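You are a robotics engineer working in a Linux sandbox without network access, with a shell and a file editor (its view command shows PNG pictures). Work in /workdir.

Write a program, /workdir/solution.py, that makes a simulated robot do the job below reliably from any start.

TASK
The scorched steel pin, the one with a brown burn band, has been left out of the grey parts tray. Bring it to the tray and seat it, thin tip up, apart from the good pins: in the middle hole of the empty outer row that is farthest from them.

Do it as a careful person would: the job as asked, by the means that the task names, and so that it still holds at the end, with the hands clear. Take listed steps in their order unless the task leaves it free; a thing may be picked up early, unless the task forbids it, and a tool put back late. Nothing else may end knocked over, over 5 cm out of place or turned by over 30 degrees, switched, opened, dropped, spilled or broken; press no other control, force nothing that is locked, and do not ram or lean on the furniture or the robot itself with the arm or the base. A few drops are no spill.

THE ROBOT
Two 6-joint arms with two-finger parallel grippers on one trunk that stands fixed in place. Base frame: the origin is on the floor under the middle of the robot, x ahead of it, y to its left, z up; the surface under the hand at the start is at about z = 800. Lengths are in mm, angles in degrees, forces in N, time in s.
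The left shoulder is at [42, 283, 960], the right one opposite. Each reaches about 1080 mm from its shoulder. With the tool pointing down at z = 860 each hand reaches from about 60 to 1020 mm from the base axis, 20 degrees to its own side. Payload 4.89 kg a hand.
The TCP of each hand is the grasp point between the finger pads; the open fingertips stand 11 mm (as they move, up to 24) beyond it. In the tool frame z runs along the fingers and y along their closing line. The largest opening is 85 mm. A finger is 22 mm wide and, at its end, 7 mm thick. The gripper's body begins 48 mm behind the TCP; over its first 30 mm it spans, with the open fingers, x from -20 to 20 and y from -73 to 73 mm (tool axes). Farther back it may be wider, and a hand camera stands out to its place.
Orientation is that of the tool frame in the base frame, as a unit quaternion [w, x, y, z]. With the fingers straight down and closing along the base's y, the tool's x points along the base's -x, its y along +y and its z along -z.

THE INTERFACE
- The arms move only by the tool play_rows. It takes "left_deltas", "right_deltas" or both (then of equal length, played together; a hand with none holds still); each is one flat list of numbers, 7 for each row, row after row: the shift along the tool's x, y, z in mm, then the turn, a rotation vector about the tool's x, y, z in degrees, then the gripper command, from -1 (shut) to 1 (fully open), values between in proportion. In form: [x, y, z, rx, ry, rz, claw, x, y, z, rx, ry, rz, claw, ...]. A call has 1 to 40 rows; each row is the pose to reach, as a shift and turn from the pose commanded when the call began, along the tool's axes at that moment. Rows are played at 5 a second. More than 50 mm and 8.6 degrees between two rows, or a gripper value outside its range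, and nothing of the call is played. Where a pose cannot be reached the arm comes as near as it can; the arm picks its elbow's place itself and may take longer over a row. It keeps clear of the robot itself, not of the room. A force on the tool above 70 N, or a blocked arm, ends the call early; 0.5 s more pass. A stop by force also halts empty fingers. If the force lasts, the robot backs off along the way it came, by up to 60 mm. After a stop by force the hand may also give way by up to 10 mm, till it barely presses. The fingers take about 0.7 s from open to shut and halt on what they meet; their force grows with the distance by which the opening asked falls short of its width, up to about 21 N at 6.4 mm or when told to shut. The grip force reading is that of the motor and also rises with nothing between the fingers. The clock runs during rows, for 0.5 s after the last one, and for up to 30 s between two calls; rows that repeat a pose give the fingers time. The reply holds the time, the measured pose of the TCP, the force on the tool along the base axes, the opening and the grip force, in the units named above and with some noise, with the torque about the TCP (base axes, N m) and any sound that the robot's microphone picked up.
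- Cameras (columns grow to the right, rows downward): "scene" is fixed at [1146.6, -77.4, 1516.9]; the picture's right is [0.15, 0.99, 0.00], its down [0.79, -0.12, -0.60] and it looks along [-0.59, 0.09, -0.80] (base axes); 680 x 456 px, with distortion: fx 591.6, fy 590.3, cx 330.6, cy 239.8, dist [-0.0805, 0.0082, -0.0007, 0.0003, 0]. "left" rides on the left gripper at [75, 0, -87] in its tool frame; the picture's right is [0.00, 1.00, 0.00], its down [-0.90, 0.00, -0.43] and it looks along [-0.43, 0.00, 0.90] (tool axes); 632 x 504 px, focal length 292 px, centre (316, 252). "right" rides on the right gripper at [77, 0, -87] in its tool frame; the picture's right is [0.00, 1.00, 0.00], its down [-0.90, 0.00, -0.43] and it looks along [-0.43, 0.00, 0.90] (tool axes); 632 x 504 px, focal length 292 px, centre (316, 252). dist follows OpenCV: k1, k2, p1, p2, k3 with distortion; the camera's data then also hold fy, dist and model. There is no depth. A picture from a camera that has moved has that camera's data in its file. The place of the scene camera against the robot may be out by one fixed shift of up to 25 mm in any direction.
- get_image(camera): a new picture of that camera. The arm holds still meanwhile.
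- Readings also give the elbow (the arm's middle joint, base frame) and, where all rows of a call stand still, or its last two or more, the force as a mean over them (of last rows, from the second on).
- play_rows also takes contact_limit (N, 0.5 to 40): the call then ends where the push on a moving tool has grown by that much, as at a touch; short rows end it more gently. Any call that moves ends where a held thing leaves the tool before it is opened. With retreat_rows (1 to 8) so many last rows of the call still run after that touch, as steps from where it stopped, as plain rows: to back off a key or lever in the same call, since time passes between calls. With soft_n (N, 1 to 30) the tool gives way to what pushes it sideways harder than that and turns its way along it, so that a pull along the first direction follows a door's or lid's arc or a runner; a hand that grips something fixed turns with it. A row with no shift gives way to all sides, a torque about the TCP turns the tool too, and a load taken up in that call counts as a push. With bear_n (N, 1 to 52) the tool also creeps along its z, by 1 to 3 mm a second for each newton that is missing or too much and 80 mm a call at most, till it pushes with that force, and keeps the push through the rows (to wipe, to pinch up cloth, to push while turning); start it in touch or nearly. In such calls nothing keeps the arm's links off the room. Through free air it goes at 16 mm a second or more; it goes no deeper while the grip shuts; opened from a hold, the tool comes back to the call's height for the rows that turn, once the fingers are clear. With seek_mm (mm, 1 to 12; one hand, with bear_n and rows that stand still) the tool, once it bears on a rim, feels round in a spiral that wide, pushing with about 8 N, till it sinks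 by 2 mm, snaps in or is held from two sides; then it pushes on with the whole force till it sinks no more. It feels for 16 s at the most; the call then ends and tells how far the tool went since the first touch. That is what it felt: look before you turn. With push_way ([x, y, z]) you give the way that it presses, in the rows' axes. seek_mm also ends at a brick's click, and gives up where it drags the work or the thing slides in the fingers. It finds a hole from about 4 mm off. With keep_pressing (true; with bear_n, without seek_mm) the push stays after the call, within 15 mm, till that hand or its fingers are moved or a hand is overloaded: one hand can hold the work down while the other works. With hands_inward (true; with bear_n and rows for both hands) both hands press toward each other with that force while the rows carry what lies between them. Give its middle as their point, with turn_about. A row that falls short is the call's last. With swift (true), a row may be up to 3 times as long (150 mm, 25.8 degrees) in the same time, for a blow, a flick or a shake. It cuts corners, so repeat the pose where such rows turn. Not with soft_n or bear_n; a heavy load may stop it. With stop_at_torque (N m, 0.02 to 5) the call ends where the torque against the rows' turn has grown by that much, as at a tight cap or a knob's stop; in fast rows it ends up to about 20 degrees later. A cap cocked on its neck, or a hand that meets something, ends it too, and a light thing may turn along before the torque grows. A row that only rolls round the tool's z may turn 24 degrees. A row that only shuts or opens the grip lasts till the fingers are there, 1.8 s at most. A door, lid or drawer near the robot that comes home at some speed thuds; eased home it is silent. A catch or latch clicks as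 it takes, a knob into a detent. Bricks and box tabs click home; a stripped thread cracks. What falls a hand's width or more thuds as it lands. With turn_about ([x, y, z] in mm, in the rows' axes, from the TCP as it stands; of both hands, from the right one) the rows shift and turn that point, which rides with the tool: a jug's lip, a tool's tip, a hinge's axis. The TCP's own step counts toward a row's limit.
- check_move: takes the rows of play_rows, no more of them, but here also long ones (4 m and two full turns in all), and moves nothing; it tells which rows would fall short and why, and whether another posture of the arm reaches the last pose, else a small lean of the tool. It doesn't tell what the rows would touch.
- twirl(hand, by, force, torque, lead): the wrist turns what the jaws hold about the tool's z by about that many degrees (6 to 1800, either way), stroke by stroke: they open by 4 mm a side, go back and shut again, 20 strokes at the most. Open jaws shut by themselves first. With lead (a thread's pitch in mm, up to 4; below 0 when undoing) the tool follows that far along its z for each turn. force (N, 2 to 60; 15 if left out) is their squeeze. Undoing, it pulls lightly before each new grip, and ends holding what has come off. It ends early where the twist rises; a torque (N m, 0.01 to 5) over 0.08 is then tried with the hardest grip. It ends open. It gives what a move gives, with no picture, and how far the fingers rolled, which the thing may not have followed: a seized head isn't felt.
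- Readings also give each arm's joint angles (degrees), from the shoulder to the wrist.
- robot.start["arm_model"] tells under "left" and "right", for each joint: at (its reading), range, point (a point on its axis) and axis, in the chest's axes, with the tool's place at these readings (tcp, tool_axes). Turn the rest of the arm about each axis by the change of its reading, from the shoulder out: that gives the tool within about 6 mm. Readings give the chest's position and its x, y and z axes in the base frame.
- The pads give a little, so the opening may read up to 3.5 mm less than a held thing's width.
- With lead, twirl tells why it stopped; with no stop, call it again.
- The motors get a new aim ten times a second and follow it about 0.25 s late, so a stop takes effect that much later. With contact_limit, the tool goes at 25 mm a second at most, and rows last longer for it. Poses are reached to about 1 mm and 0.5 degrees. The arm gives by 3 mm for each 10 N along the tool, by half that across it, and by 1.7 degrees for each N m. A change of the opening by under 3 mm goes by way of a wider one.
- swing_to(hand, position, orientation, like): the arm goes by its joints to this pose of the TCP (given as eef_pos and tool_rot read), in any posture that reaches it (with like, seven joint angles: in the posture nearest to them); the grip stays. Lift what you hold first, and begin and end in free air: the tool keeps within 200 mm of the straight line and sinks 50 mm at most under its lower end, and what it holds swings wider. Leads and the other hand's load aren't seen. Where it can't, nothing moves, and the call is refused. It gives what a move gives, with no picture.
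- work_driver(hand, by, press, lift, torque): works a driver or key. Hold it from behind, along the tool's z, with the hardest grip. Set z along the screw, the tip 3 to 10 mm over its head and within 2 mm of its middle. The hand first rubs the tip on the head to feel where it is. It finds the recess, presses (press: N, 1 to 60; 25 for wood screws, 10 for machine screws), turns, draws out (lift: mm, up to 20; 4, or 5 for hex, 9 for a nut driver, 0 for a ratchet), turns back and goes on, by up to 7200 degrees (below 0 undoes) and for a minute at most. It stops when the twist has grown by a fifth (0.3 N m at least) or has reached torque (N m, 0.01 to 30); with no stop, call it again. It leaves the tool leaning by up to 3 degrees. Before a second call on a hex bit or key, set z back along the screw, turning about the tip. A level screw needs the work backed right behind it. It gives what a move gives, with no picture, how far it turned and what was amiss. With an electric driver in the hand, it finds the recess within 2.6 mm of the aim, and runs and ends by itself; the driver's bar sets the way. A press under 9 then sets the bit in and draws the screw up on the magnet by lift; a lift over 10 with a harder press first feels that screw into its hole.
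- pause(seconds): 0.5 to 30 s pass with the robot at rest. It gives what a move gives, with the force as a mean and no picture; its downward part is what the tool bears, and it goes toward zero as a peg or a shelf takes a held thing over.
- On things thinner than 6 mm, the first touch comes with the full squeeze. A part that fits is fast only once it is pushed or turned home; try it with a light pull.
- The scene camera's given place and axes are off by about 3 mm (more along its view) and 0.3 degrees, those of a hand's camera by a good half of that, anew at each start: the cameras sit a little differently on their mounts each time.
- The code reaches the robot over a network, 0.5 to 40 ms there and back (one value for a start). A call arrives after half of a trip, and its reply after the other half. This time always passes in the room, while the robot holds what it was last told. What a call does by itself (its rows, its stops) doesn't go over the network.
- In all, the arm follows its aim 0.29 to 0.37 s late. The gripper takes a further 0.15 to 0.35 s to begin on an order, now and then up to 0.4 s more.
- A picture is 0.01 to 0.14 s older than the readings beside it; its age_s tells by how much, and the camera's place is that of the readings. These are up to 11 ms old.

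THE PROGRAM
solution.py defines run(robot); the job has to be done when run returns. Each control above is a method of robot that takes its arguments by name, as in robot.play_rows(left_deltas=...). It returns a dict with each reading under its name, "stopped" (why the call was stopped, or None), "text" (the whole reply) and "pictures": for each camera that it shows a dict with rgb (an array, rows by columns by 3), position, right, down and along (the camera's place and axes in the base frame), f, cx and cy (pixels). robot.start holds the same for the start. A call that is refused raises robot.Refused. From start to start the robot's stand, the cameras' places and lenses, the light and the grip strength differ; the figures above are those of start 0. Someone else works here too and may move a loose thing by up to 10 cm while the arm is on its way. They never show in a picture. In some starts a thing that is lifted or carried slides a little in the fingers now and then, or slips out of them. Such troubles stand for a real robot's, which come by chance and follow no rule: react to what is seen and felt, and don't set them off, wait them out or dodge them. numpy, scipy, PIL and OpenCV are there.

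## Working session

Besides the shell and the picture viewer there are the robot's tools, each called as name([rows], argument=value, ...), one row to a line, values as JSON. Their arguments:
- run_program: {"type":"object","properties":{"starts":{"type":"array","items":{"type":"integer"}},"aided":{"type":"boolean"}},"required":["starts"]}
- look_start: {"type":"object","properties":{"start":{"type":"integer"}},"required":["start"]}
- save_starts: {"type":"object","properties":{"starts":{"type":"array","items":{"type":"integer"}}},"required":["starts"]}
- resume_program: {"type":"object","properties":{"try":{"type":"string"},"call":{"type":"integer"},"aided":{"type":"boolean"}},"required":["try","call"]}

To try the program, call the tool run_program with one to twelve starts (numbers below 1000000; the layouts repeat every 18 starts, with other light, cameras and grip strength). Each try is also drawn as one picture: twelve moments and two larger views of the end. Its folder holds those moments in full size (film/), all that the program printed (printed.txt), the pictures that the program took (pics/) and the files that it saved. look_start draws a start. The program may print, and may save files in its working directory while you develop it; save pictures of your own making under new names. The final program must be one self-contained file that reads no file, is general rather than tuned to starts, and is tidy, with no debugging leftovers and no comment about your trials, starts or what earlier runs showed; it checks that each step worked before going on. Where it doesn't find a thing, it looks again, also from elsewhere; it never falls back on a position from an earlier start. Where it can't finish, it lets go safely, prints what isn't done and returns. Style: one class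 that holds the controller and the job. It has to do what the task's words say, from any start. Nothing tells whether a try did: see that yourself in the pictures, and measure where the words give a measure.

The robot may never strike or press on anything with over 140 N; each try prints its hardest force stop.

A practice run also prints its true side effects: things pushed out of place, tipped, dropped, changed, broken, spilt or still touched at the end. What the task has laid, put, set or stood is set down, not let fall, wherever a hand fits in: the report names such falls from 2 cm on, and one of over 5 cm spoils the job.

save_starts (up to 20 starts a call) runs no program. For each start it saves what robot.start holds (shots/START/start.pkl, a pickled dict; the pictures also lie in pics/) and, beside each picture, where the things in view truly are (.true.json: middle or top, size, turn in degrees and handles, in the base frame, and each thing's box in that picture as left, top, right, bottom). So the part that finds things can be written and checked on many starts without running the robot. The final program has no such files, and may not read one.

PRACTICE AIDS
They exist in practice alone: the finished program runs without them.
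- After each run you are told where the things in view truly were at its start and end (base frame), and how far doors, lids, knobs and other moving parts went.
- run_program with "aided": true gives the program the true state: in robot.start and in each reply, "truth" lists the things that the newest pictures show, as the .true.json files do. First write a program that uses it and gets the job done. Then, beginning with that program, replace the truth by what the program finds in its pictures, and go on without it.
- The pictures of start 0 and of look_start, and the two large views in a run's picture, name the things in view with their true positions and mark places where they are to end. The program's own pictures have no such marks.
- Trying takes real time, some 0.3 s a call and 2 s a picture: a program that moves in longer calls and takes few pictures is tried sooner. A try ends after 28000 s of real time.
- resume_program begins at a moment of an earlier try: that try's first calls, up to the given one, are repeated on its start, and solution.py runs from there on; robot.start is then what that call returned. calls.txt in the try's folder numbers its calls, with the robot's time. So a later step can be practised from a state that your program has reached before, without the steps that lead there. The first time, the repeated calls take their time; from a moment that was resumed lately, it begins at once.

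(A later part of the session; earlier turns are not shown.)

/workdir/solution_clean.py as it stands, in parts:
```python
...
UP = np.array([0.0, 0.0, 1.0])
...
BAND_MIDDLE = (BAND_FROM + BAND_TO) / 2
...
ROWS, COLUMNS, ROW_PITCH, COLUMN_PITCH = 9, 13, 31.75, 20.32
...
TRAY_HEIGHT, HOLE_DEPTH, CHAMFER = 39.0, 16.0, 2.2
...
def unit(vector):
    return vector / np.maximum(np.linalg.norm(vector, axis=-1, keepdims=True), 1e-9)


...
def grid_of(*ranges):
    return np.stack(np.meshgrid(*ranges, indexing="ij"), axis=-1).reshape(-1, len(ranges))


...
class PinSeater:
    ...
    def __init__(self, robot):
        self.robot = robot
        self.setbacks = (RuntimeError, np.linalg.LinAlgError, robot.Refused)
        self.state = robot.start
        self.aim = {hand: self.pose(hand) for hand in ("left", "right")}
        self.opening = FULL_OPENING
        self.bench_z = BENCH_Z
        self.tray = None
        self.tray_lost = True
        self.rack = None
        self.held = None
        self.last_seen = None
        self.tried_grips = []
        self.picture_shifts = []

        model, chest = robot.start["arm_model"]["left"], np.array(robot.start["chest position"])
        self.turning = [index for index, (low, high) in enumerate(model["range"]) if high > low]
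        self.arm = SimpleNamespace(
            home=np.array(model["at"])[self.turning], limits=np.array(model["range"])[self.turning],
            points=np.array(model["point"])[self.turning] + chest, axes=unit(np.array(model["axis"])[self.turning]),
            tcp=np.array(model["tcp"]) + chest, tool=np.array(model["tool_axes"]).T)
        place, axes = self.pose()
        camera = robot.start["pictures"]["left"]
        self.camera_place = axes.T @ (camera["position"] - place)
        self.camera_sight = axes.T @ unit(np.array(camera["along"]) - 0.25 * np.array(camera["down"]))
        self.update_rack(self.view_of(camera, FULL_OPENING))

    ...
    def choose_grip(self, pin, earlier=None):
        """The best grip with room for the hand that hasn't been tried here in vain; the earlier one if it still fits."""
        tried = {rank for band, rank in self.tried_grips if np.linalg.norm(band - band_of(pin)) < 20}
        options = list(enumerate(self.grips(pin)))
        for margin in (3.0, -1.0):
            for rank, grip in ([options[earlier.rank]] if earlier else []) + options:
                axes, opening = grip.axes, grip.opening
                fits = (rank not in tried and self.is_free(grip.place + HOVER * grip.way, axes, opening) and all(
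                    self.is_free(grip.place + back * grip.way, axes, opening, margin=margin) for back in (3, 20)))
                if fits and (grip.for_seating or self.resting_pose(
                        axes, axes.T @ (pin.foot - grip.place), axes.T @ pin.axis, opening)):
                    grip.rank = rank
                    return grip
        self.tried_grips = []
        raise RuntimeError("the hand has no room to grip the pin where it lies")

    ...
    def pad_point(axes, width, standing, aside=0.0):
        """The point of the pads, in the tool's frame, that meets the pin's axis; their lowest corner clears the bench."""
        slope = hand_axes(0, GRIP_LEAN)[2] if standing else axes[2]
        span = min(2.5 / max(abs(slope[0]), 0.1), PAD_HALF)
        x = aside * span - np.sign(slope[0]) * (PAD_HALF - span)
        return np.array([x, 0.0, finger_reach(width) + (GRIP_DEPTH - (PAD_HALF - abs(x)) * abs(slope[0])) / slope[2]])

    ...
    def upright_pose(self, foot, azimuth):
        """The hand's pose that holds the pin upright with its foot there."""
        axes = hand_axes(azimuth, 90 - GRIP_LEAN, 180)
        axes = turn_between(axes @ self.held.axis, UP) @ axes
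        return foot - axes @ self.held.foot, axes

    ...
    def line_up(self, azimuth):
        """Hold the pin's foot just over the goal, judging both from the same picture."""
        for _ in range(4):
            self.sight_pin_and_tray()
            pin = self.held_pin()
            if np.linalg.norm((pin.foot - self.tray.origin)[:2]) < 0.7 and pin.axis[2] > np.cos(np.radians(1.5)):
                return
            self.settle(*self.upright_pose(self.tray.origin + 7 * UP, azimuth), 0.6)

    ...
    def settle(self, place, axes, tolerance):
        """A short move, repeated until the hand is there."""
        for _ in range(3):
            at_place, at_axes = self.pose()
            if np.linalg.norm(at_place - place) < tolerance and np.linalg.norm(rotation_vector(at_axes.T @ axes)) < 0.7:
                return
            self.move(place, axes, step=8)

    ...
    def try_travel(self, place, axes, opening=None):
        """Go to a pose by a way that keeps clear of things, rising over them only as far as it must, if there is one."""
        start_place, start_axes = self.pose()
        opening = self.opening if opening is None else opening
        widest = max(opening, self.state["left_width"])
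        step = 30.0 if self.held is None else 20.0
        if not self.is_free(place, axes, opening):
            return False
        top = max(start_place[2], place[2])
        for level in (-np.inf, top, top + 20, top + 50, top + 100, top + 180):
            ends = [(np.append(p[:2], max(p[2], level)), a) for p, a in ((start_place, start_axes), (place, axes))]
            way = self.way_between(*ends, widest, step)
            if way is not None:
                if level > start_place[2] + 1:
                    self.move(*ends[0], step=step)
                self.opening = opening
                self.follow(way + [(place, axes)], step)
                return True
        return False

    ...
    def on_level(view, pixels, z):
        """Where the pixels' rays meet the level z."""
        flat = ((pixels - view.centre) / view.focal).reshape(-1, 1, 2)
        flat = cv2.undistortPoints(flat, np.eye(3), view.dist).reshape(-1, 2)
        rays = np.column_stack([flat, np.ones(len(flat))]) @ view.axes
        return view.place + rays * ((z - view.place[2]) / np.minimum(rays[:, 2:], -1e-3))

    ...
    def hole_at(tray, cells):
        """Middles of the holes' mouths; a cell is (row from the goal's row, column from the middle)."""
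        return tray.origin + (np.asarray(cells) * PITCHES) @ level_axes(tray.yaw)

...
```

```bash
cd /workdir && sed -n 800,1250p solution_clean.py
```

```text
            return seen
        aside, below = np.abs(u - view.centre[0]) - 1.15 * view.opening, v - view.centre[1]
        finger = (below > 18) & (aside > -3) & (aside < 50 + 3 * np.maximum(below - 75, 0))
        return seen & ~finger & (below < 178)

    @staticmethod
    def peaks(image, size, least, most):
        """(column, row) of the strongest local maxima."""
        rows, columns = np.nonzero((image >= cv2.dilate(image, np.ones((size, size)))) & (image > least))
        best = np.argsort(-image[rows, columns])[:most]
        return np.column_stack([columns[best], rows[best]]).astype(float)

    # ---------------------------------------------------------------- seeing the pin

    @staticmethod
    def facing(view, foot, axis):
        """Across the pin: the way to the camera, the way sideways, and the camera's distance from the axis."""
        away = view.place - foot
        away = away - axis * np.sum(away * axis, axis=-1, keepdims=True)
        toward = unit(away)
        return toward, np.cross(axis, toward), np.linalg.norm(away, axis=-1)

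    def pin_likeness(self, view, foot, axis):
        """For each pose, how clearly a black tip, a brown band and an even steel body show there (1: clearly)."""
        toward, side, _ = self.facing(view, foot, axis)

        def patch(image, along, out=5, across=(-3, 0, 3)):
            spots = np.array([(s, out, y) for s in along for y in across], float)
            points = foot[:, None] + spots @ np.stack([axis, toward, side], axis=1)
            return self.sample(image, self.project(view, points)).reshape(len(foot), len(along), -1)

        def strips(*where):
            return patch(*where).mean(axis=2)

        tip, shoulder, band, body = (53, 57, 61), (44.5,), (31.5, 35, 38.5), (17, 21, 25)
        dark, brown = strips(view.tone, tip, 0, (0,)), strips(view.brown, band)
        cues = np.array([
            (strips(view.tone, tip, 0, (-4.5, 4.5)) - dark).mean(axis=1) / 1.6 + 0.5,
            (strips(view.tone, body).min(axis=1) - dark.max(axis=1)) / 0.6,
            (brown.mean(axis=1) - strips(view.brown, body).max(axis=1)) / 0.22,
            (brown - strips(view.brown, band, 0, (-9, 9))).mean(axis=1) / 0.25,
            (brown - strips(view.brown, shoulder, 4, (-1.5, 0, 1.5))).mean(axis=1) / 0.25])
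        uneven = np.abs(np.diff(patch(view.tone, (5, 11, 17, 24)), axis=1)).mean(axis=(1, 2))
        uneven = np.where(axis[:, 2] > 0.5, 0.12, np.minimum(uneven, 0.25))
        return 0.8 * np.minimum(cues.min(axis=0), 1.0) + 0.2 * np.minimum(cues, 2.5).mean(axis=0) - 2.0 * uneven

    def pin_edges(self, view, foot, axis):
        """For each pose, points on the pin's outlines, with outward steps of one pixel and their kinds."""
        toward, side, distance = self.facing(view, foot, axis)
        end_on = np.sum((view.place - foot) * axis, axis=-1)
        points, tangents, outward, kinds = [], [], [], []

        def radial(angle):
            return np.cos(angle)[..., None] * toward + np.sin(angle)[..., None] * side

        for radius, places, kind in ((TIP_RADIUS, (53, 56, 59, 62), "tip"), (BAND_RADIUS, (33, 38), "band"),
                                     (PIN_RADIUS, (4, 11, 18), "steel")):
            for sign in (-1, 1):
                out = radial(sign * np.arccos(np.minimum(radius / distance, 1.0)))
                for along in places:
                    points.append(foot + along * axis + radius * out)
                    tangents.append(axis)
                    outward.append(out)
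                    kinds.append(kind)
        for along, radius, way, far, kind in (
                (TIP_TO, TIP_RADIUS, 1, end_on > PIN_LENGTH, "tip"), (TIP_FROM, TIP_RADIUS, -1, False, "tip"),
                (BAND_TO, PIN_RADIUS, 1, False, "band"), (BAND_FROM, PIN_RADIUS, -1, False, "band"),
                (FOOT_BEVEL, PIN_RADIUS, -1, end_on < 0, "steel")):
            for angle in np.radians([-40, -20, 0, 20, 40]):
                out = radial(angle + np.pi * np.broadcast_to(far, distance.shape))
                points.append(foot + along * axis + radius * out)
                tangents.append(np.cross(axis, out))
                outward.append(way * axis)
                kinds.append(kind)
        points, tangents, outward = (np.stack(part, axis=1) for part in (points, tangents, outward))
        normals = unit(np.cross(tangents, points - view.place))
        normals *= np.where(np.sum(normals * outward, axis=-1, keepdims=True) < 0, -1, 1)
        pixel = np.linalg.norm(self.project(view, points + normals) - self.project(view, points), axis=-1)
        return points, normals / np.maximum(pixel, 0.1)[..., None], np.array(kinds)

    def edge_contrast(self, view, inner, outer, kinds, level=None):
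        """Contrast from inner to outer pixels (last index: edge point), positive if it suits the edge's kind."""
        light_in, light_out = self.sample(view.light, inner), self.sample(view.light, outer)
        rise = (light_out - light_in) / (20.0 + ((light_in + light_out) / 2 if level is None else level))
        browner = self.sample(view.brown, inner) - self.sample(view.brown, outer)
        return np.where(kinds == "tip", rise, np.where(kinds == "band", 2.0 * browner, 1.5 * np.abs(rise)))

    def outline_match(self, view, foot, axis, reach=1.5):
        """For each pose, the share of the pin's outlines that the picture bears out."""
        points, steps, kinds = self.pin_edges(view, foot, axis)
        inner, outer = (self.project(view, points + sign * reach * steps) for sign in (-1, 1))
        return np.tanh(self.edge_contrast(view, inner, outer, kinds) / 0.4).mean(axis=1)

    def fit_pin(self, view, pin, side, shift_play, turn_play, start=None):
        """Fit the pin to the picture's edges. Its plays (axis, side, third direction) say how far it may be off."""
        frame = np.array([pin.axis, side, np.cross(pin.axis, side)])
        play = np.concatenate([shift_play, np.radians(turn_play)])
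        middle = band_of(pin)
        foot, axis = (start or pin).foot, (start or pin).axis
        change = np.concatenate([frame @ (foot + BAND_MIDDLE * axis - middle), frame[1:] @ np.cross(pin.axis, axis)])
        for reach in (4.0, 3.0, 2.0, 2.0, 1.5, 1.5):
            points, steps, kinds = self.pin_edges(view, foot[None], axis[None])
            points, steps = points[0], steps[0]
            offsets = np.arange(-reach, reach + 0.01, 0.25)
            probes = points + offsets[:, None, None] * steps
            level = self.sample(view.light, self.project(view, probes)).mean(axis=0)
            contrast = self.edge_contrast(view, self.project(view, probes - steps),
                                          self.project(view, probes + steps), kinds, level)
            strength = np.maximum(contrast.max(axis=0), 1e-6)
            crest = np.maximum(contrast - 0.8 * strength, 0) + 1e-12
            miss = offsets @ crest / crest.sum(axis=0)
            weight = np.tanh(strength / 0.3) / np.sqrt(1 + (2.0 * miss / reach) ** 2)
            slope = steps / np.maximum(np.sum(steps * steps, axis=1, keepdims=True), 1e-9)
            lever = points - foot - BAND_MIDDLE * axis
            jacobian = np.hstack([slope @ frame.T, np.cross(lever, slope) @ frame[1:].T])
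            change += np.linalg.lstsq(np.vstack([jacobian * weight[:, None], np.diag(1 / play)]),
                                      np.concatenate([miss * weight, -change / play]), rcond=None)[0]
            axis = Rotation.from_rotvec(change[3:] @ frame[1:]).apply(pin.axis)
            foot = middle + change[:3] @ frame - BAND_MIDDLE * axis
        return SimpleNamespace(foot=foot, axis=axis, match=self.outline_match(view, foot[None], axis[None])[0])

    def spot_pin(self, view, expected=None):
        """The scorched pin, lying or standing on the bench or the tray, or None."""
        guesses = [guess for poses in self.possible_poses(view) for guess in self.likely_poses(view, *poses)]
        best, best_score = None, 0.85
        for guess in guesses + ([self.best_pose_near(view, expected)] if expected else []):
            pin = self.refit_pin(view, guess)
            likeness = self.pin_likeness(view, pin.foot[None], pin.axis[None])[0]
            if likeness > 0.3 and pin.match + 0.5 * likeness > best_score:
                best, best_score = pin, pin.match + 0.5 * likeness
        return best

    def possible_poses(self, view):
        """Feet and axes that put the band on one of the picture's brown spots, for each way that the pin can rest."""
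        blobs = np.vstack([
            self.peaks(cv2.GaussianBlur(view.brown, (0, 0), size) - cv2.GaussianBlur(view.brown, (0, 0), 3 * size),
                       4 * size + 1, 0.04, most) for size, most in ((2, 30), (5, 25), (9, 10))])
        blobs = blobs[self.in_sight(view, blobs)]
        if not len(blobs):
            return
        for z in [self.bench_z] + ([self.tray.origin[2]] if self.tray else []):
            for axes in (heading(np.arange(0, 360, 5.0)), UP[None]):
                bands = self.on_level(view, blobs, z + max(BAND_MIDDLE * axes[0, 2], PIN_RADIUS))
                bands += 0.8 * PIN_RADIUS * axes[0, 2] * unit((bands - view.place) * [1, 1, 0])
                keep = in_work_area(bands)
                if self.tray is not None:
                    outside = box_distance(self.plate(), bands)
                    keep &= outside < 5 if z > self.bench_z else outside > -15
                bands = (bands[keep, None] + grid_of((-2.5, 0, 2.5), (-2.5, 0, 2.5), [0])).reshape(-1, 1, 3)
                yield (bands - BAND_MIDDLE * axes).reshape(-1, 3), np.tile(axes, (len(bands), 1))
        if self.tray is not None:
            holes = self.hole_at(self.tray, grid_of(range(self.tray.first_filled_row), np.arange(COLUMNS) - COLUMNS // 2))
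            bands = self.on_level(view, blobs, self.tray.origin[2] + BAND_MIDDLE - HOLE_DEPTH / 2)
            holes = holes[np.linalg.norm((holes[:, None] - bands)[..., :2], axis=2).min(axis=1) < 20] - 2 * CHAMFER * UP
            for sunk, most in ((HOLE_DEPTH, 0.07), (10.0, 0.28), (5.0, 0.42)):
                leans = np.arange(-most, most + 0.01, 0.07)
                axes = unit(grid_of(leans, leans, [1.0]))
                feet = holes[:, None] - (sunk - 2 * CHAMFER) * axes
                yield feet.reshape(-1, 3), np.tile(axes, (len(holes), 1))

    def likely_poses(self, view, feet, axes, most=4, least=0.0):
        """The few of these poses that suit the picture best."""
        likeness = self.pin_likeness(view, feet, axes) if len(feet) else np.zeros(0)
        likely = np.argsort(-likeness)[:min(np.sum(likeness > least), 60)]
        if not len(likely):
            return []
        scores = self.outline_match(view, feet[likely], axes[likely], 2.5) + 0.5 * likeness[likely]
        return [SimpleNamespace(foot=feet[index], axis=axes[index], standing=axes[index, 2] > 0.5)
                for index in likely[np.argsort(-scores)[:most]]]

    def best_pose_near(self, view, pin):
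        """The pose within a few mm and degrees of the expected one that suits the picture best."""
        shifts = grid_of(np.arange(-6, 6.1, 1.5), np.arange(-6, 6.1, 1.5), [0])[:, None]
        axes = np.array([rotation(turn * UP) @ pin.axis for turn in (-4, 0, 4)])
        feet = (band_of(pin) + shifts - BAND_MIDDLE * axes).reshape(-1, 3)
        return self.likely_poses(view, feet, np.tile(axes, (len(shifts), 1)), 1, -np.inf)[0]

    def refit_pin(self, view, pin):
        """Fit a pin that lies or stands at a known height."""
        if pin.standing:
            fitted = self.fit_pin(view, pin, unit(np.cross(heading(90.0), pin.axis)), (0.5, 4, 4), (1.0, 1.0))
        else:
            fitted = self.fit_pin(view, pin, np.cross(UP, pin.axis), (5, 5, 0.1), (0.2, 10))
        fitted.standing = pin.standing
        return fitted

    def fit_held_pin(self, view, expected, closing):
        """The pin between the pads, allowing for its having slid or swung there."""
        across = np.cross(expected.axis, closing)
        grid = grid_of(np.arange(-12, 12.1, 2), np.arange(-6, 6.1, 0.75), np.arange(-16, 16.1, 2), (-1.2, 0, 1.2))
        slide, shift, swing, aside = np.hsplit(grid, 4)
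        axes = np.cos(np.radians(swing)) * expected.axis + np.sin(np.radians(swing)) * across
        feet = (expected.foot + (BAND_MIDDLE + slide) * expected.axis + shift * across + aside * closing
                - BAND_MIDDLE * axes)
        score = self.outline_match(view, feet, axes, 2.0) - 0.004 * np.linalg.norm(grid, axis=1)
        best = np.argmax(score)
        start = SimpleNamespace(foot=feet[best], axis=axes[best])
        return self.fit_pin(view, expected, closing, (2.5, 2, 2.5), (4, 0.3), start)

    # ---------------------------------------------------------------- seeing the tray and the rack

    def dark_discs(self, view, z):
        """Middles of the round dark openings that show on the level z."""
        step = 0.8
        low, high = np.maximum(WORK_AREA[0], view.place[:2] - 420), np.minimum(WORK_AREA[1], view.place[:2] + 420)
        x, y = np.meshgrid(np.arange(low[0], high[0], step), np.arange(low[1], high[1], step), indexing="ij")
        points = np.stack([x, y, np.full_like(x, z)], axis=-1)
        pixels = self.project(view, points)
        tone = self.sample(view.tone, pixels)
        core = cv2.GaussianBlur(tone, (0, 0), 2.2 / step)
        smooth = cv2.GaussianBlur(tone, (0, 0), 1.2 / step)
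        ring = np.array([np.roll(smooth, np.round(way[:2] * 10.0 / step).astype(int), axis=(0, 1))
                         for way in heading(np.arange(0, 360, 45.0))])
        contrast = np.where(self.in_sight(view, pixels), (ring.min(axis=0) + ring.mean(axis=0)) / 2 - core, 0)
        contrast[ring.min(axis=0) - core < 0.15] = 0
        found = self.peaks(contrast.astype(np.float32), 15, 0.35, 300).astype(int)
        middles = points[found[:, 1], found[:, 0]]
        if not len(middles):
            return middles
        ways, radii = heading(np.arange(0, 360, 15.0)), np.arange(2.0, 9.5, 0.25)
        for _ in range(2):
            pixels = self.project(view, middles[:, None, None] + ways[:, None] * radii[:, None])
            light = self.sample(view.light, pixels)
            dark = np.median(light[..., :6], axis=(1, 2))[:, None, None]
            lit = np.percentile(light[..., -4:], 30, axis=(1, 2))[:, None, None]
            rims = radii[0] + 0.25 * np.cumprod(light < dark + 0.35 * (lit - dark), axis=2).sum(axis=2)
            middles = middles + 2 * rims @ ways / len(ways)
        whole = self.in_sight(view, pixels[:, :, -8]).all(axis=1)
        return middles[whole & (rims.std(axis=1) < 1.3) & (np.abs(rims.mean(axis=1) - 6.2) < 1.6)]

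    @staticmethod
    def hole_at(tray, cells):
        """Middles of the holes' mouths; a cell is (row from the goal's row, column from the middle)."""
        return tray.origin + (np.asarray(cells) * PITCHES) @ level_axes(tray.yaw)

    def fit_lattice(self, view, discs, tray):
        """Fit the tray's pose to the discs, working outward from its origin. Returns it with the cells seen."""
        pixels, rays = self.project(view, discs), discs - view.place
        cells = np.zeros((0, 2))
        for reach in (50, 90, 150, 250, 400, 400):
            flat = view.place + rays * ((tray.origin[2] - CHAMFER - view.place[2]) / rays[:, 2:])
            local = (flat - tray.origin) @ level_axes(tray.yaw).T
            within = np.linalg.norm(local, axis=1) < reach
            local -= np.angle(np.exp(2j * np.pi * local[within] / PITCHES).sum(axis=0)) * PITCHES / (2 * np.pi)
            nearest = np.round(local / PITCHES)
            near = within & (np.linalg.norm(local - nearest * PITCHES, axis=1) < 4.0)
            if near.sum() < 4:
                continue
            cells = nearest[near]
            steep = (-unit(rays[near])[:, 2:]) ** 2

            def misses(pose, cells=cells, seen=pixels[near], steep=steep):
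                bores = self.hole_at(SimpleNamespace(origin=pose[:3], yaw=pose[3]), cells) - CHAMFER * UP
                return np.append(steep * (self.project(view, bores) - seen), (pose[2] - discs[0, 2] - CHAMFER) / 8)

            pose = least_squares(misses, [*tray.origin, tray.yaw], loss="soft_l1", f_scale=0.4).x
            tray = SimpleNamespace(origin=pose[:3], yaw=pose[3])
        return tray, cells

    def spot_tray(self, view):
        """The tray, with its origin on the goal: the middle hole of the outer row farthest from the good pins."""
        discs = self.dark_discs(view, self.bench_z + TRAY_HEIGHT - CHAMFER)
        gaps = discs[:, None, :2] - discs[None, :, :2]
        lengths = np.linalg.norm(gaps, axis=2)
        steps = gaps[np.abs(lengths - COLUMN_PITCH) < 3.0]
        if len(steps) < 2 * COLUMNS:
            return None
        yaw = np.degrees(np.angle(np.sum((steps[:, 0] + 1j * steps[:, 1]) ** 2))) / 2 + 90.0
        seed = discs[np.argmax((lengths < 70).sum(axis=1))]
        tray, cells = self.fit_lattice(view, discs, SimpleNamespace(origin=seed + CHAMFER * UP, yaw=yaw))
        if len(cells) < COLUMNS:
            return None
        grid = np.stack(np.meshgrid(np.arange(-ROWS, ROWS + 1), np.arange(-COLUMNS, COLUMNS + 1), indexing="ij"), -1)
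        holes = self.hole_at(tray, grid)
        evidence = self.hole_evidence(view, holes)
        round_ones = (cells[:, :1] == grid[:, 0, 0]).sum(axis=0)
        rows = np.flatnonzero(((evidence > 0.5).sum(axis=1) >= COLUMNS - 4) & (round_ones >= 2))
        if len(rows) < 2:
            return None
        windows = np.convolve(evidence[rows].sum(axis=0), np.ones(COLUMNS), "valid")
        first = np.argmax(windows)
        if windows[first] - np.delete(windows, first).max() < 1.5:
            return None
        span = slice(first, first + COLUMNS)
        filled = self.holds_pin(view, holes[:, span].reshape(-1, 3)).reshape(-1, COLUMNS).sum(axis=1)
        if filled.max() < 3:
            return None
        inward = 1 if np.argmax(filled) > rows.mean() else -1
        row = rows[0] if inward > 0 else rows[-1]
        if not 0 < row < len(grid) - 1 or evidence[row - inward, span].sum() > -3 or filled[row] > 2:
            return None
        return SimpleNamespace(origin=holes[row, first + COLUMNS // 2], yaw=(tray.yaw + 90.0 * (1 - inward)) % 360,
                               first_filled_row=min(np.abs(np.flatnonzero(filled >= 3) - row).min(), ROWS - 3))

    def hole_evidence(self, view, holes):
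        """Per place, from 1 (a hole shows) to -1 (a plain surface shows); 0 where it is out of sight."""
        ways = heading(np.arange(0, 360, 45.0))
        bores = holes[..., None, :] - 0.5 * CHAMFER * UP
        ring = self.project(view, bores + 10.0 * ways)
        contrast = (np.percentile(self.sample(view.tone, ring), 10, axis=-1)
                    - self.sample(view.tone, self.project(view, bores + 2.0 * ways)).mean(axis=-1))
        return np.clip(contrast / 0.15 - 1.5, -1, 1) * self.in_sight(view, ring).all(axis=-1)

    def holds_pin(self, view, holes):
        """Whether a pin's black tip shows above each hole."""
        tips = holes[:, None] + (np.array([53.0, 57.0, 61.0]) - HOLE_DEPTH)[:, None] * UP
        side = self.facing(view, holes, UP)[1][:, None]
        pixels = [self.project(view, tips + offset * side) for offset in (0.0, -4.5, 4.5)]
        tip, left, right = (self.sample(view.tone, spots) for spots in pixels)
        return ((np.minimum(left, right) - tip).min(axis=1) > 0.4) & self.in_sight(view, pixels[0]).all(axis=1)

    def update_tray(self, view):
        """Refine the tray's pose from a close view. Returns whether its holes still show where they belong."""
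        discs = self.dark_discs(view, self.tray.origin[2] - CHAMFER)
        tray, cells = self.fit_lattice(view, discs, self.tray)
        if len(cells) < max(COLUMNS, 0.6 * len(discs)) or np.linalg.norm(tray.origin - self.tray.origin) > 12:
            return False
        if np.sum((cells[:, 0] < 0) | (np.abs(cells[:, 1]) > COLUMNS // 2)) > 1:
            return False
        rim = [(0, column) for column in range(-6, 7)] + [(row, end) for row in (1, 2) for end in (-6, 6)]
        evidence = self.hole_evidence(view, self.hole_at(tray, rim))
        if np.sum(evidence[:COLUMNS] > 0) < 3 or np.sum(evidence[[0, *range(COLUMNS - 1, COLUMNS + 4)]] < -0.5) > 1:
            return False
        self.tray.origin, self.tray.yaw = tray.origin, tray.yaw
        return True

    def update_rack(self, view):
        """Where most of the blue rack shows from above, fit its box so that the rays through its outline graze it."""
        bluish = (view.brown < 0.4 * np.median(view.brown) - 0.15).astype(np.uint8)
        blue = cv2.morphologyEx(bluish, cv2.MORPH_OPEN, np.ones((3, 3), np.uint8))
        for outline in cv2.findContours(blue, cv2.RETR_EXTERNAL, cv2.CHAIN_APPROX_NONE)[0]:
            pixels = outline[::3, 0].astype(float)
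            pixels = pixels[self.in_sight(view, pixels)]
            inside = cv2.drawContours(np.zeros_like(blue), [outline], 0, 1, cv2.FILLED) > 0
            if len(pixels) < 30 or np.median(view.brown[inside]) > -0.4:
                continue
            rays = np.stack([self.on_level(view, pixels, self.bench_z + z) for z in np.linspace(0, RACK_HEIGHT, 12)])
            middle = rays.mean(axis=(0, 1))
            if not in_work_area(middle) or unit(view.place - middle)[2] < 0.6:
                continue

            def box(pose):
                return SimpleNamespace(middle=np.append(pose[:2], 0.0), yaw=pose[2], half=RACK_HALF,
                                       top=self.bench_z + RACK_HEIGHT)

            fits = [least_squares(lambda pose, rays=rays: box_distance(box(pose), rays).min(axis=0),
                                  [*middle[:2], yaw], loss="soft_l1") for yaw in (0.0, 45.0, 90.0, 135.0)]
            best = min(fits, key=lambda fit: fit.cost)
            spans = [np.ptp(points @ level_axes(best.x[2]).T, axis=0) for points in (rays[0], rays[-1])]
            if np.median(np.abs(best.fun)) < 2.0 and np.all(np.min(spans, axis=0) > 1.6 * RACK_HALF):
                self.rack = box(best.x)


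def run(robot):
    PinSeater(robot).run()
```

```bash
cd /workdir && cp solution_clean.py dev/clean_v14.py && awk 'length > 120 {print FILENAME": "FNR": "length}' solution_clean.py; python3 -m pyflakes solution_clean.py 2>&1 | head; python3 - <<'E'
import ast,re
src=open('solution_clean.py').read()
t=ast.parse(src)
names=set()
for n in ast.walk(t):
    if isinstance(n,ast.FunctionDef): names.add(n.name)
for n in t.body:
    if isinstance(n,ast.Assign):
        for x in ast.walk(n.targets[0]):
            if isinstance(x,ast.Name): names.add(x.id)
for n in sorted(names):
    c=len(re.findall(r'\b'+n+r'\b',src))
    if c<2: print('unused',n,c)
for a in sorted(set(re.findall(r'self\.(\w+) =',src))):
    print(a,len(re.findall(r'self\.'+a+r'\b',src)),end='; ')
E
cat dev/build.py; cat dev/f.sh; ls
```

```text
solution_clean.py: 293: 121
solution_clean.py: 310: 122
solution_clean.py: 597: 121
solution_clean.py: 951: 122
python3.13: No module named pyflakes
unused __init__ 1
aim 3; arm 10; bench_z 12; camera_place 2; camera_sight 2; held 27; last_seen 11; opening 6; picture_shifts 4; rack 4; robot 4; setbacks 5; state 12; tray 36; tray_lost 4; tried_grips 6; turning 5; import sys,pickle,glob,json,numpy as np
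st={};goal={}
for p in glob.glob('shots/*'):
    s=int(p.split('/')[1]); d=pickle.load(open(p+'/start.pkl','rb')); st[s]=[*d['left_eef_pos'],*d['right_eef_pos']]
    c=[x['centre'] for x in json.load(open(p+'/pics/000_scene.true.json'))['things'] if 'scorched' in x['name']][0]
    goal[s]=[875 if c[0]<820 else 925, -176 if c[1]<120 else -126]
src=open('solution_clean.py').read(); w=open('dev/wrap.py').read()
if len(sys.argv)>1:
    w=w.replace('#SETUP',f"_STARTS={st}\n_GOAL={{k:np.array(v,float) for k,v in {goal}.items()}}\n_SCEN={open(sys.argv[1]).read()}\n"+open('dev/stage.py').read())
open('solution.py','w').write(src+w)
sed -e 's/ F\[[^]]*\]//; s/ \[[0-9.]*s\]$//; s/stopped in row/row/; s/(left hand): the force.*//; s/standing=False//; s/look -> view/look/; s/play -> /play /; s/ rack {.*//; s/ q7 [-0-9.]*//; s/{.fingers_as_marks.: True}/M/' | cut -c1-160
dev
pics
runs
shots
solution.py
solution_clean.py
start0
```

```bash
cd /workdir && python3 - <<'E'
p='solution_clean.py'
s=open(p).read()
def rep(a,b):
    global s
    assert s.count(a)==1,(a,s.count(a))
    s=s.replace(a,b)
rep('"""The best grip with room for the hand that hasn\'t been tried here in vain; the earlier one if it still fits."""',
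    '"""The best grip that has room and hasn\'t been tried here in vain; the earlier one if it still fits."""')
rep('"""The point of the pads, in the tool\'s frame, that meets the pin\'s axis; their lowest corner clears the bench."""',
    '"""The pads\' point (tool frame) that meets the pin\'s axis, such that their lowest corner clears the bench."""')
rep('"""Go to a pose by a way that keeps clear of things, rising over them only as far as it must, if there is one."""',
    '"""Go to a pose, rising over things only as far as needed. Returns whether there was a free way."""')
rep('''            holes = self.hole_at(self.tray, grid_of(range(self.tray.first_filled_row), np.arange(COLUMNS) - COLUMNS // 2))
            bands = self.on_level(view, blobs, self.tray.origin[2] + BAND_MIDDLE - HOLE_DEPTH / 2)
            holes = holes[np.linalg.norm((holes[:, None] - bands)[..., :2], axis=2).min(axis=1) < 20] - 2 * CHAMFER * UP
''','''            empty_cells = grid_of(range(self.tray.first_filled_row), np.arange(COLUMNS) - COLUMNS // 2)
            holes = self.hole_at(self.tray, empty_cells) - 2 * CHAMFER * UP
            bands = self.on_level(view, blobs, self.tray.origin[2] + BAND_MIDDLE - HOLE_DEPTH / 2)
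            holes = holes[np.linalg.norm((holes[:, None] - bands)[..., :2], axis=2).min(axis=1) < 20]
''')
rep("[:2]) < 0.7 and pin.axis[2] > np.cos(np.radians(1.5)):","[:2]) < 1.0 and pin.axis[2] > np.cos(np.radians(1.5)):")
rep("self.settle(*self.upright_pose(self.tray.origin + 7 * UP, azimuth), 0.6)","self.settle(*self.upright_pose(self.tray.origin + 7 * UP, azimuth), 0.9)")
rep('''        self.turning = [index for index, (low, high) in enumerate(model["range"]) if high > low]
        self.arm = SimpleNamespace(
            home=np.array(model["at"])[self.turning], limits=np.array(model["range"])[self.turning],
            points=np.array(model["point"])[self.turning] + chest, axes=unit(np.array(model["axis"])[self.turning]),
''','''        turning = [index for index, (low, high) in enumerate(model["range"]) if high > low]
        self.arm = SimpleNamespace(
            home=np.array(model["at"])[turning], limits=np.array(model["range"])[turning],
            points=np.array(model["point"])[turning] + chest, axes=unit(np.array(model["axis"])[turning]),
''')
open(p,'w').write(s)
E
grep -n "turning" dev/wrap.py dev/stage.py dev/t_*.py | head; awk 'length > 120 {print FILENAME": "FNR": "length}' solution_clean.py; cat dev/wrap.py
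```

```text
# ---- development logging ----
import time as _time, traceback as _tb
_LOG=[]
def _fmt(x):
    if isinstance(x,SimpleNamespace): return '{'+' '.join(f'{k}={_fmt(v)}' for k,v in vars(x).items() if k not in('axes','level_axes','way') and np.size(v)<5)+'}' if not hasattr(x,'tone') else 'view'
    if isinstance(x,np.ndarray): return str(np.round(x,2 if np.abs(x).max()<=1 else 1).tolist()).replace(' ','') if x.size<5 else 'A'
    if isinstance(x,float): return f'{x:.2f}'
    return str(x)[:60]
def _wrap(name):
    f=getattr(PinSeater,name)
    def g(self,*a,**k):
        t0=_time.process_time()
        try: r=f(self,*a,**k)
        except Exception as e:
            _LOG.append(f"{self.state['t']} {name} !! {e}"); raise
        x=''
        if name in('measure_held_pin','insert','line_up'): x=_fmt(self.held)+' foot-goal '+_fmt(self.held_pin().foot-self.tray.origin)
        if name in('update_tray','find_tray'): x=_fmt(self.tray)+' rack '+_fmt(self.rack)
        if name=='look': x=f"{a} {k} n={self.robot.n} w={self.state['left_width']} shifts={[_fmt(s) for s in self.picture_shifts[-2:]] if k else ''} "+self.robot.tr
        if name=='play': x=f"n={self.robot.n} rows={len(a[0])} {k} at {self.state['left_eef_pos']} F{self.state['left_wrist_force']} w{self.state['left_width']} q7 {self.state['left_joint angles'][-1]} {(self.state['stopped'] or '')[:70]}"
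        _LOG.append(f"{self.state['t']} {name} -> {_fmt(r)} {x} [{_time.process_time()-t0:.1f}s]"); return r
    setattr(PinSeater,name,g)
for _n in 'look play spot_pin spot_tray find_tray choose_grip close_in fit_held_pin measure_held_pin update_tray turn_upright line_up insert is_seated lay_down'.split(): _wrap(_n)
class _R:
    def __init__(s,r): s.r=r; s.start=r.start; s.Refused=r.Refused; s.n=0; s.tr=''
    def play_rows(s,**k): s.n+=1; return s.r.play_rows(**k)
    def get_image(s,**k):
        s.n+=1; r=s.r.get_image(**k)
        s.tr=' '.join(f"TRUE {t['centre']} {t.get('yaw')} {t.get('tilt')}" for t in r.get('truth',[]) if t['name']=='scorched pin'); return r
def _setup(robot): pass
#SETUP
def run(robot):
    r=_R(robot)
    try:
        _setup(r); PinSeater(r).run()
    except Exception: print(_tb.format_exc()); raise
    finally: open('log.txt','w').write('\n'.join(_LOG))
```

```bash
cd /workdir && python3 dev/build.py && python3 -c "import ast;ast.parse(open('solution.py').read());print('ok')"
```

```text
ok
```

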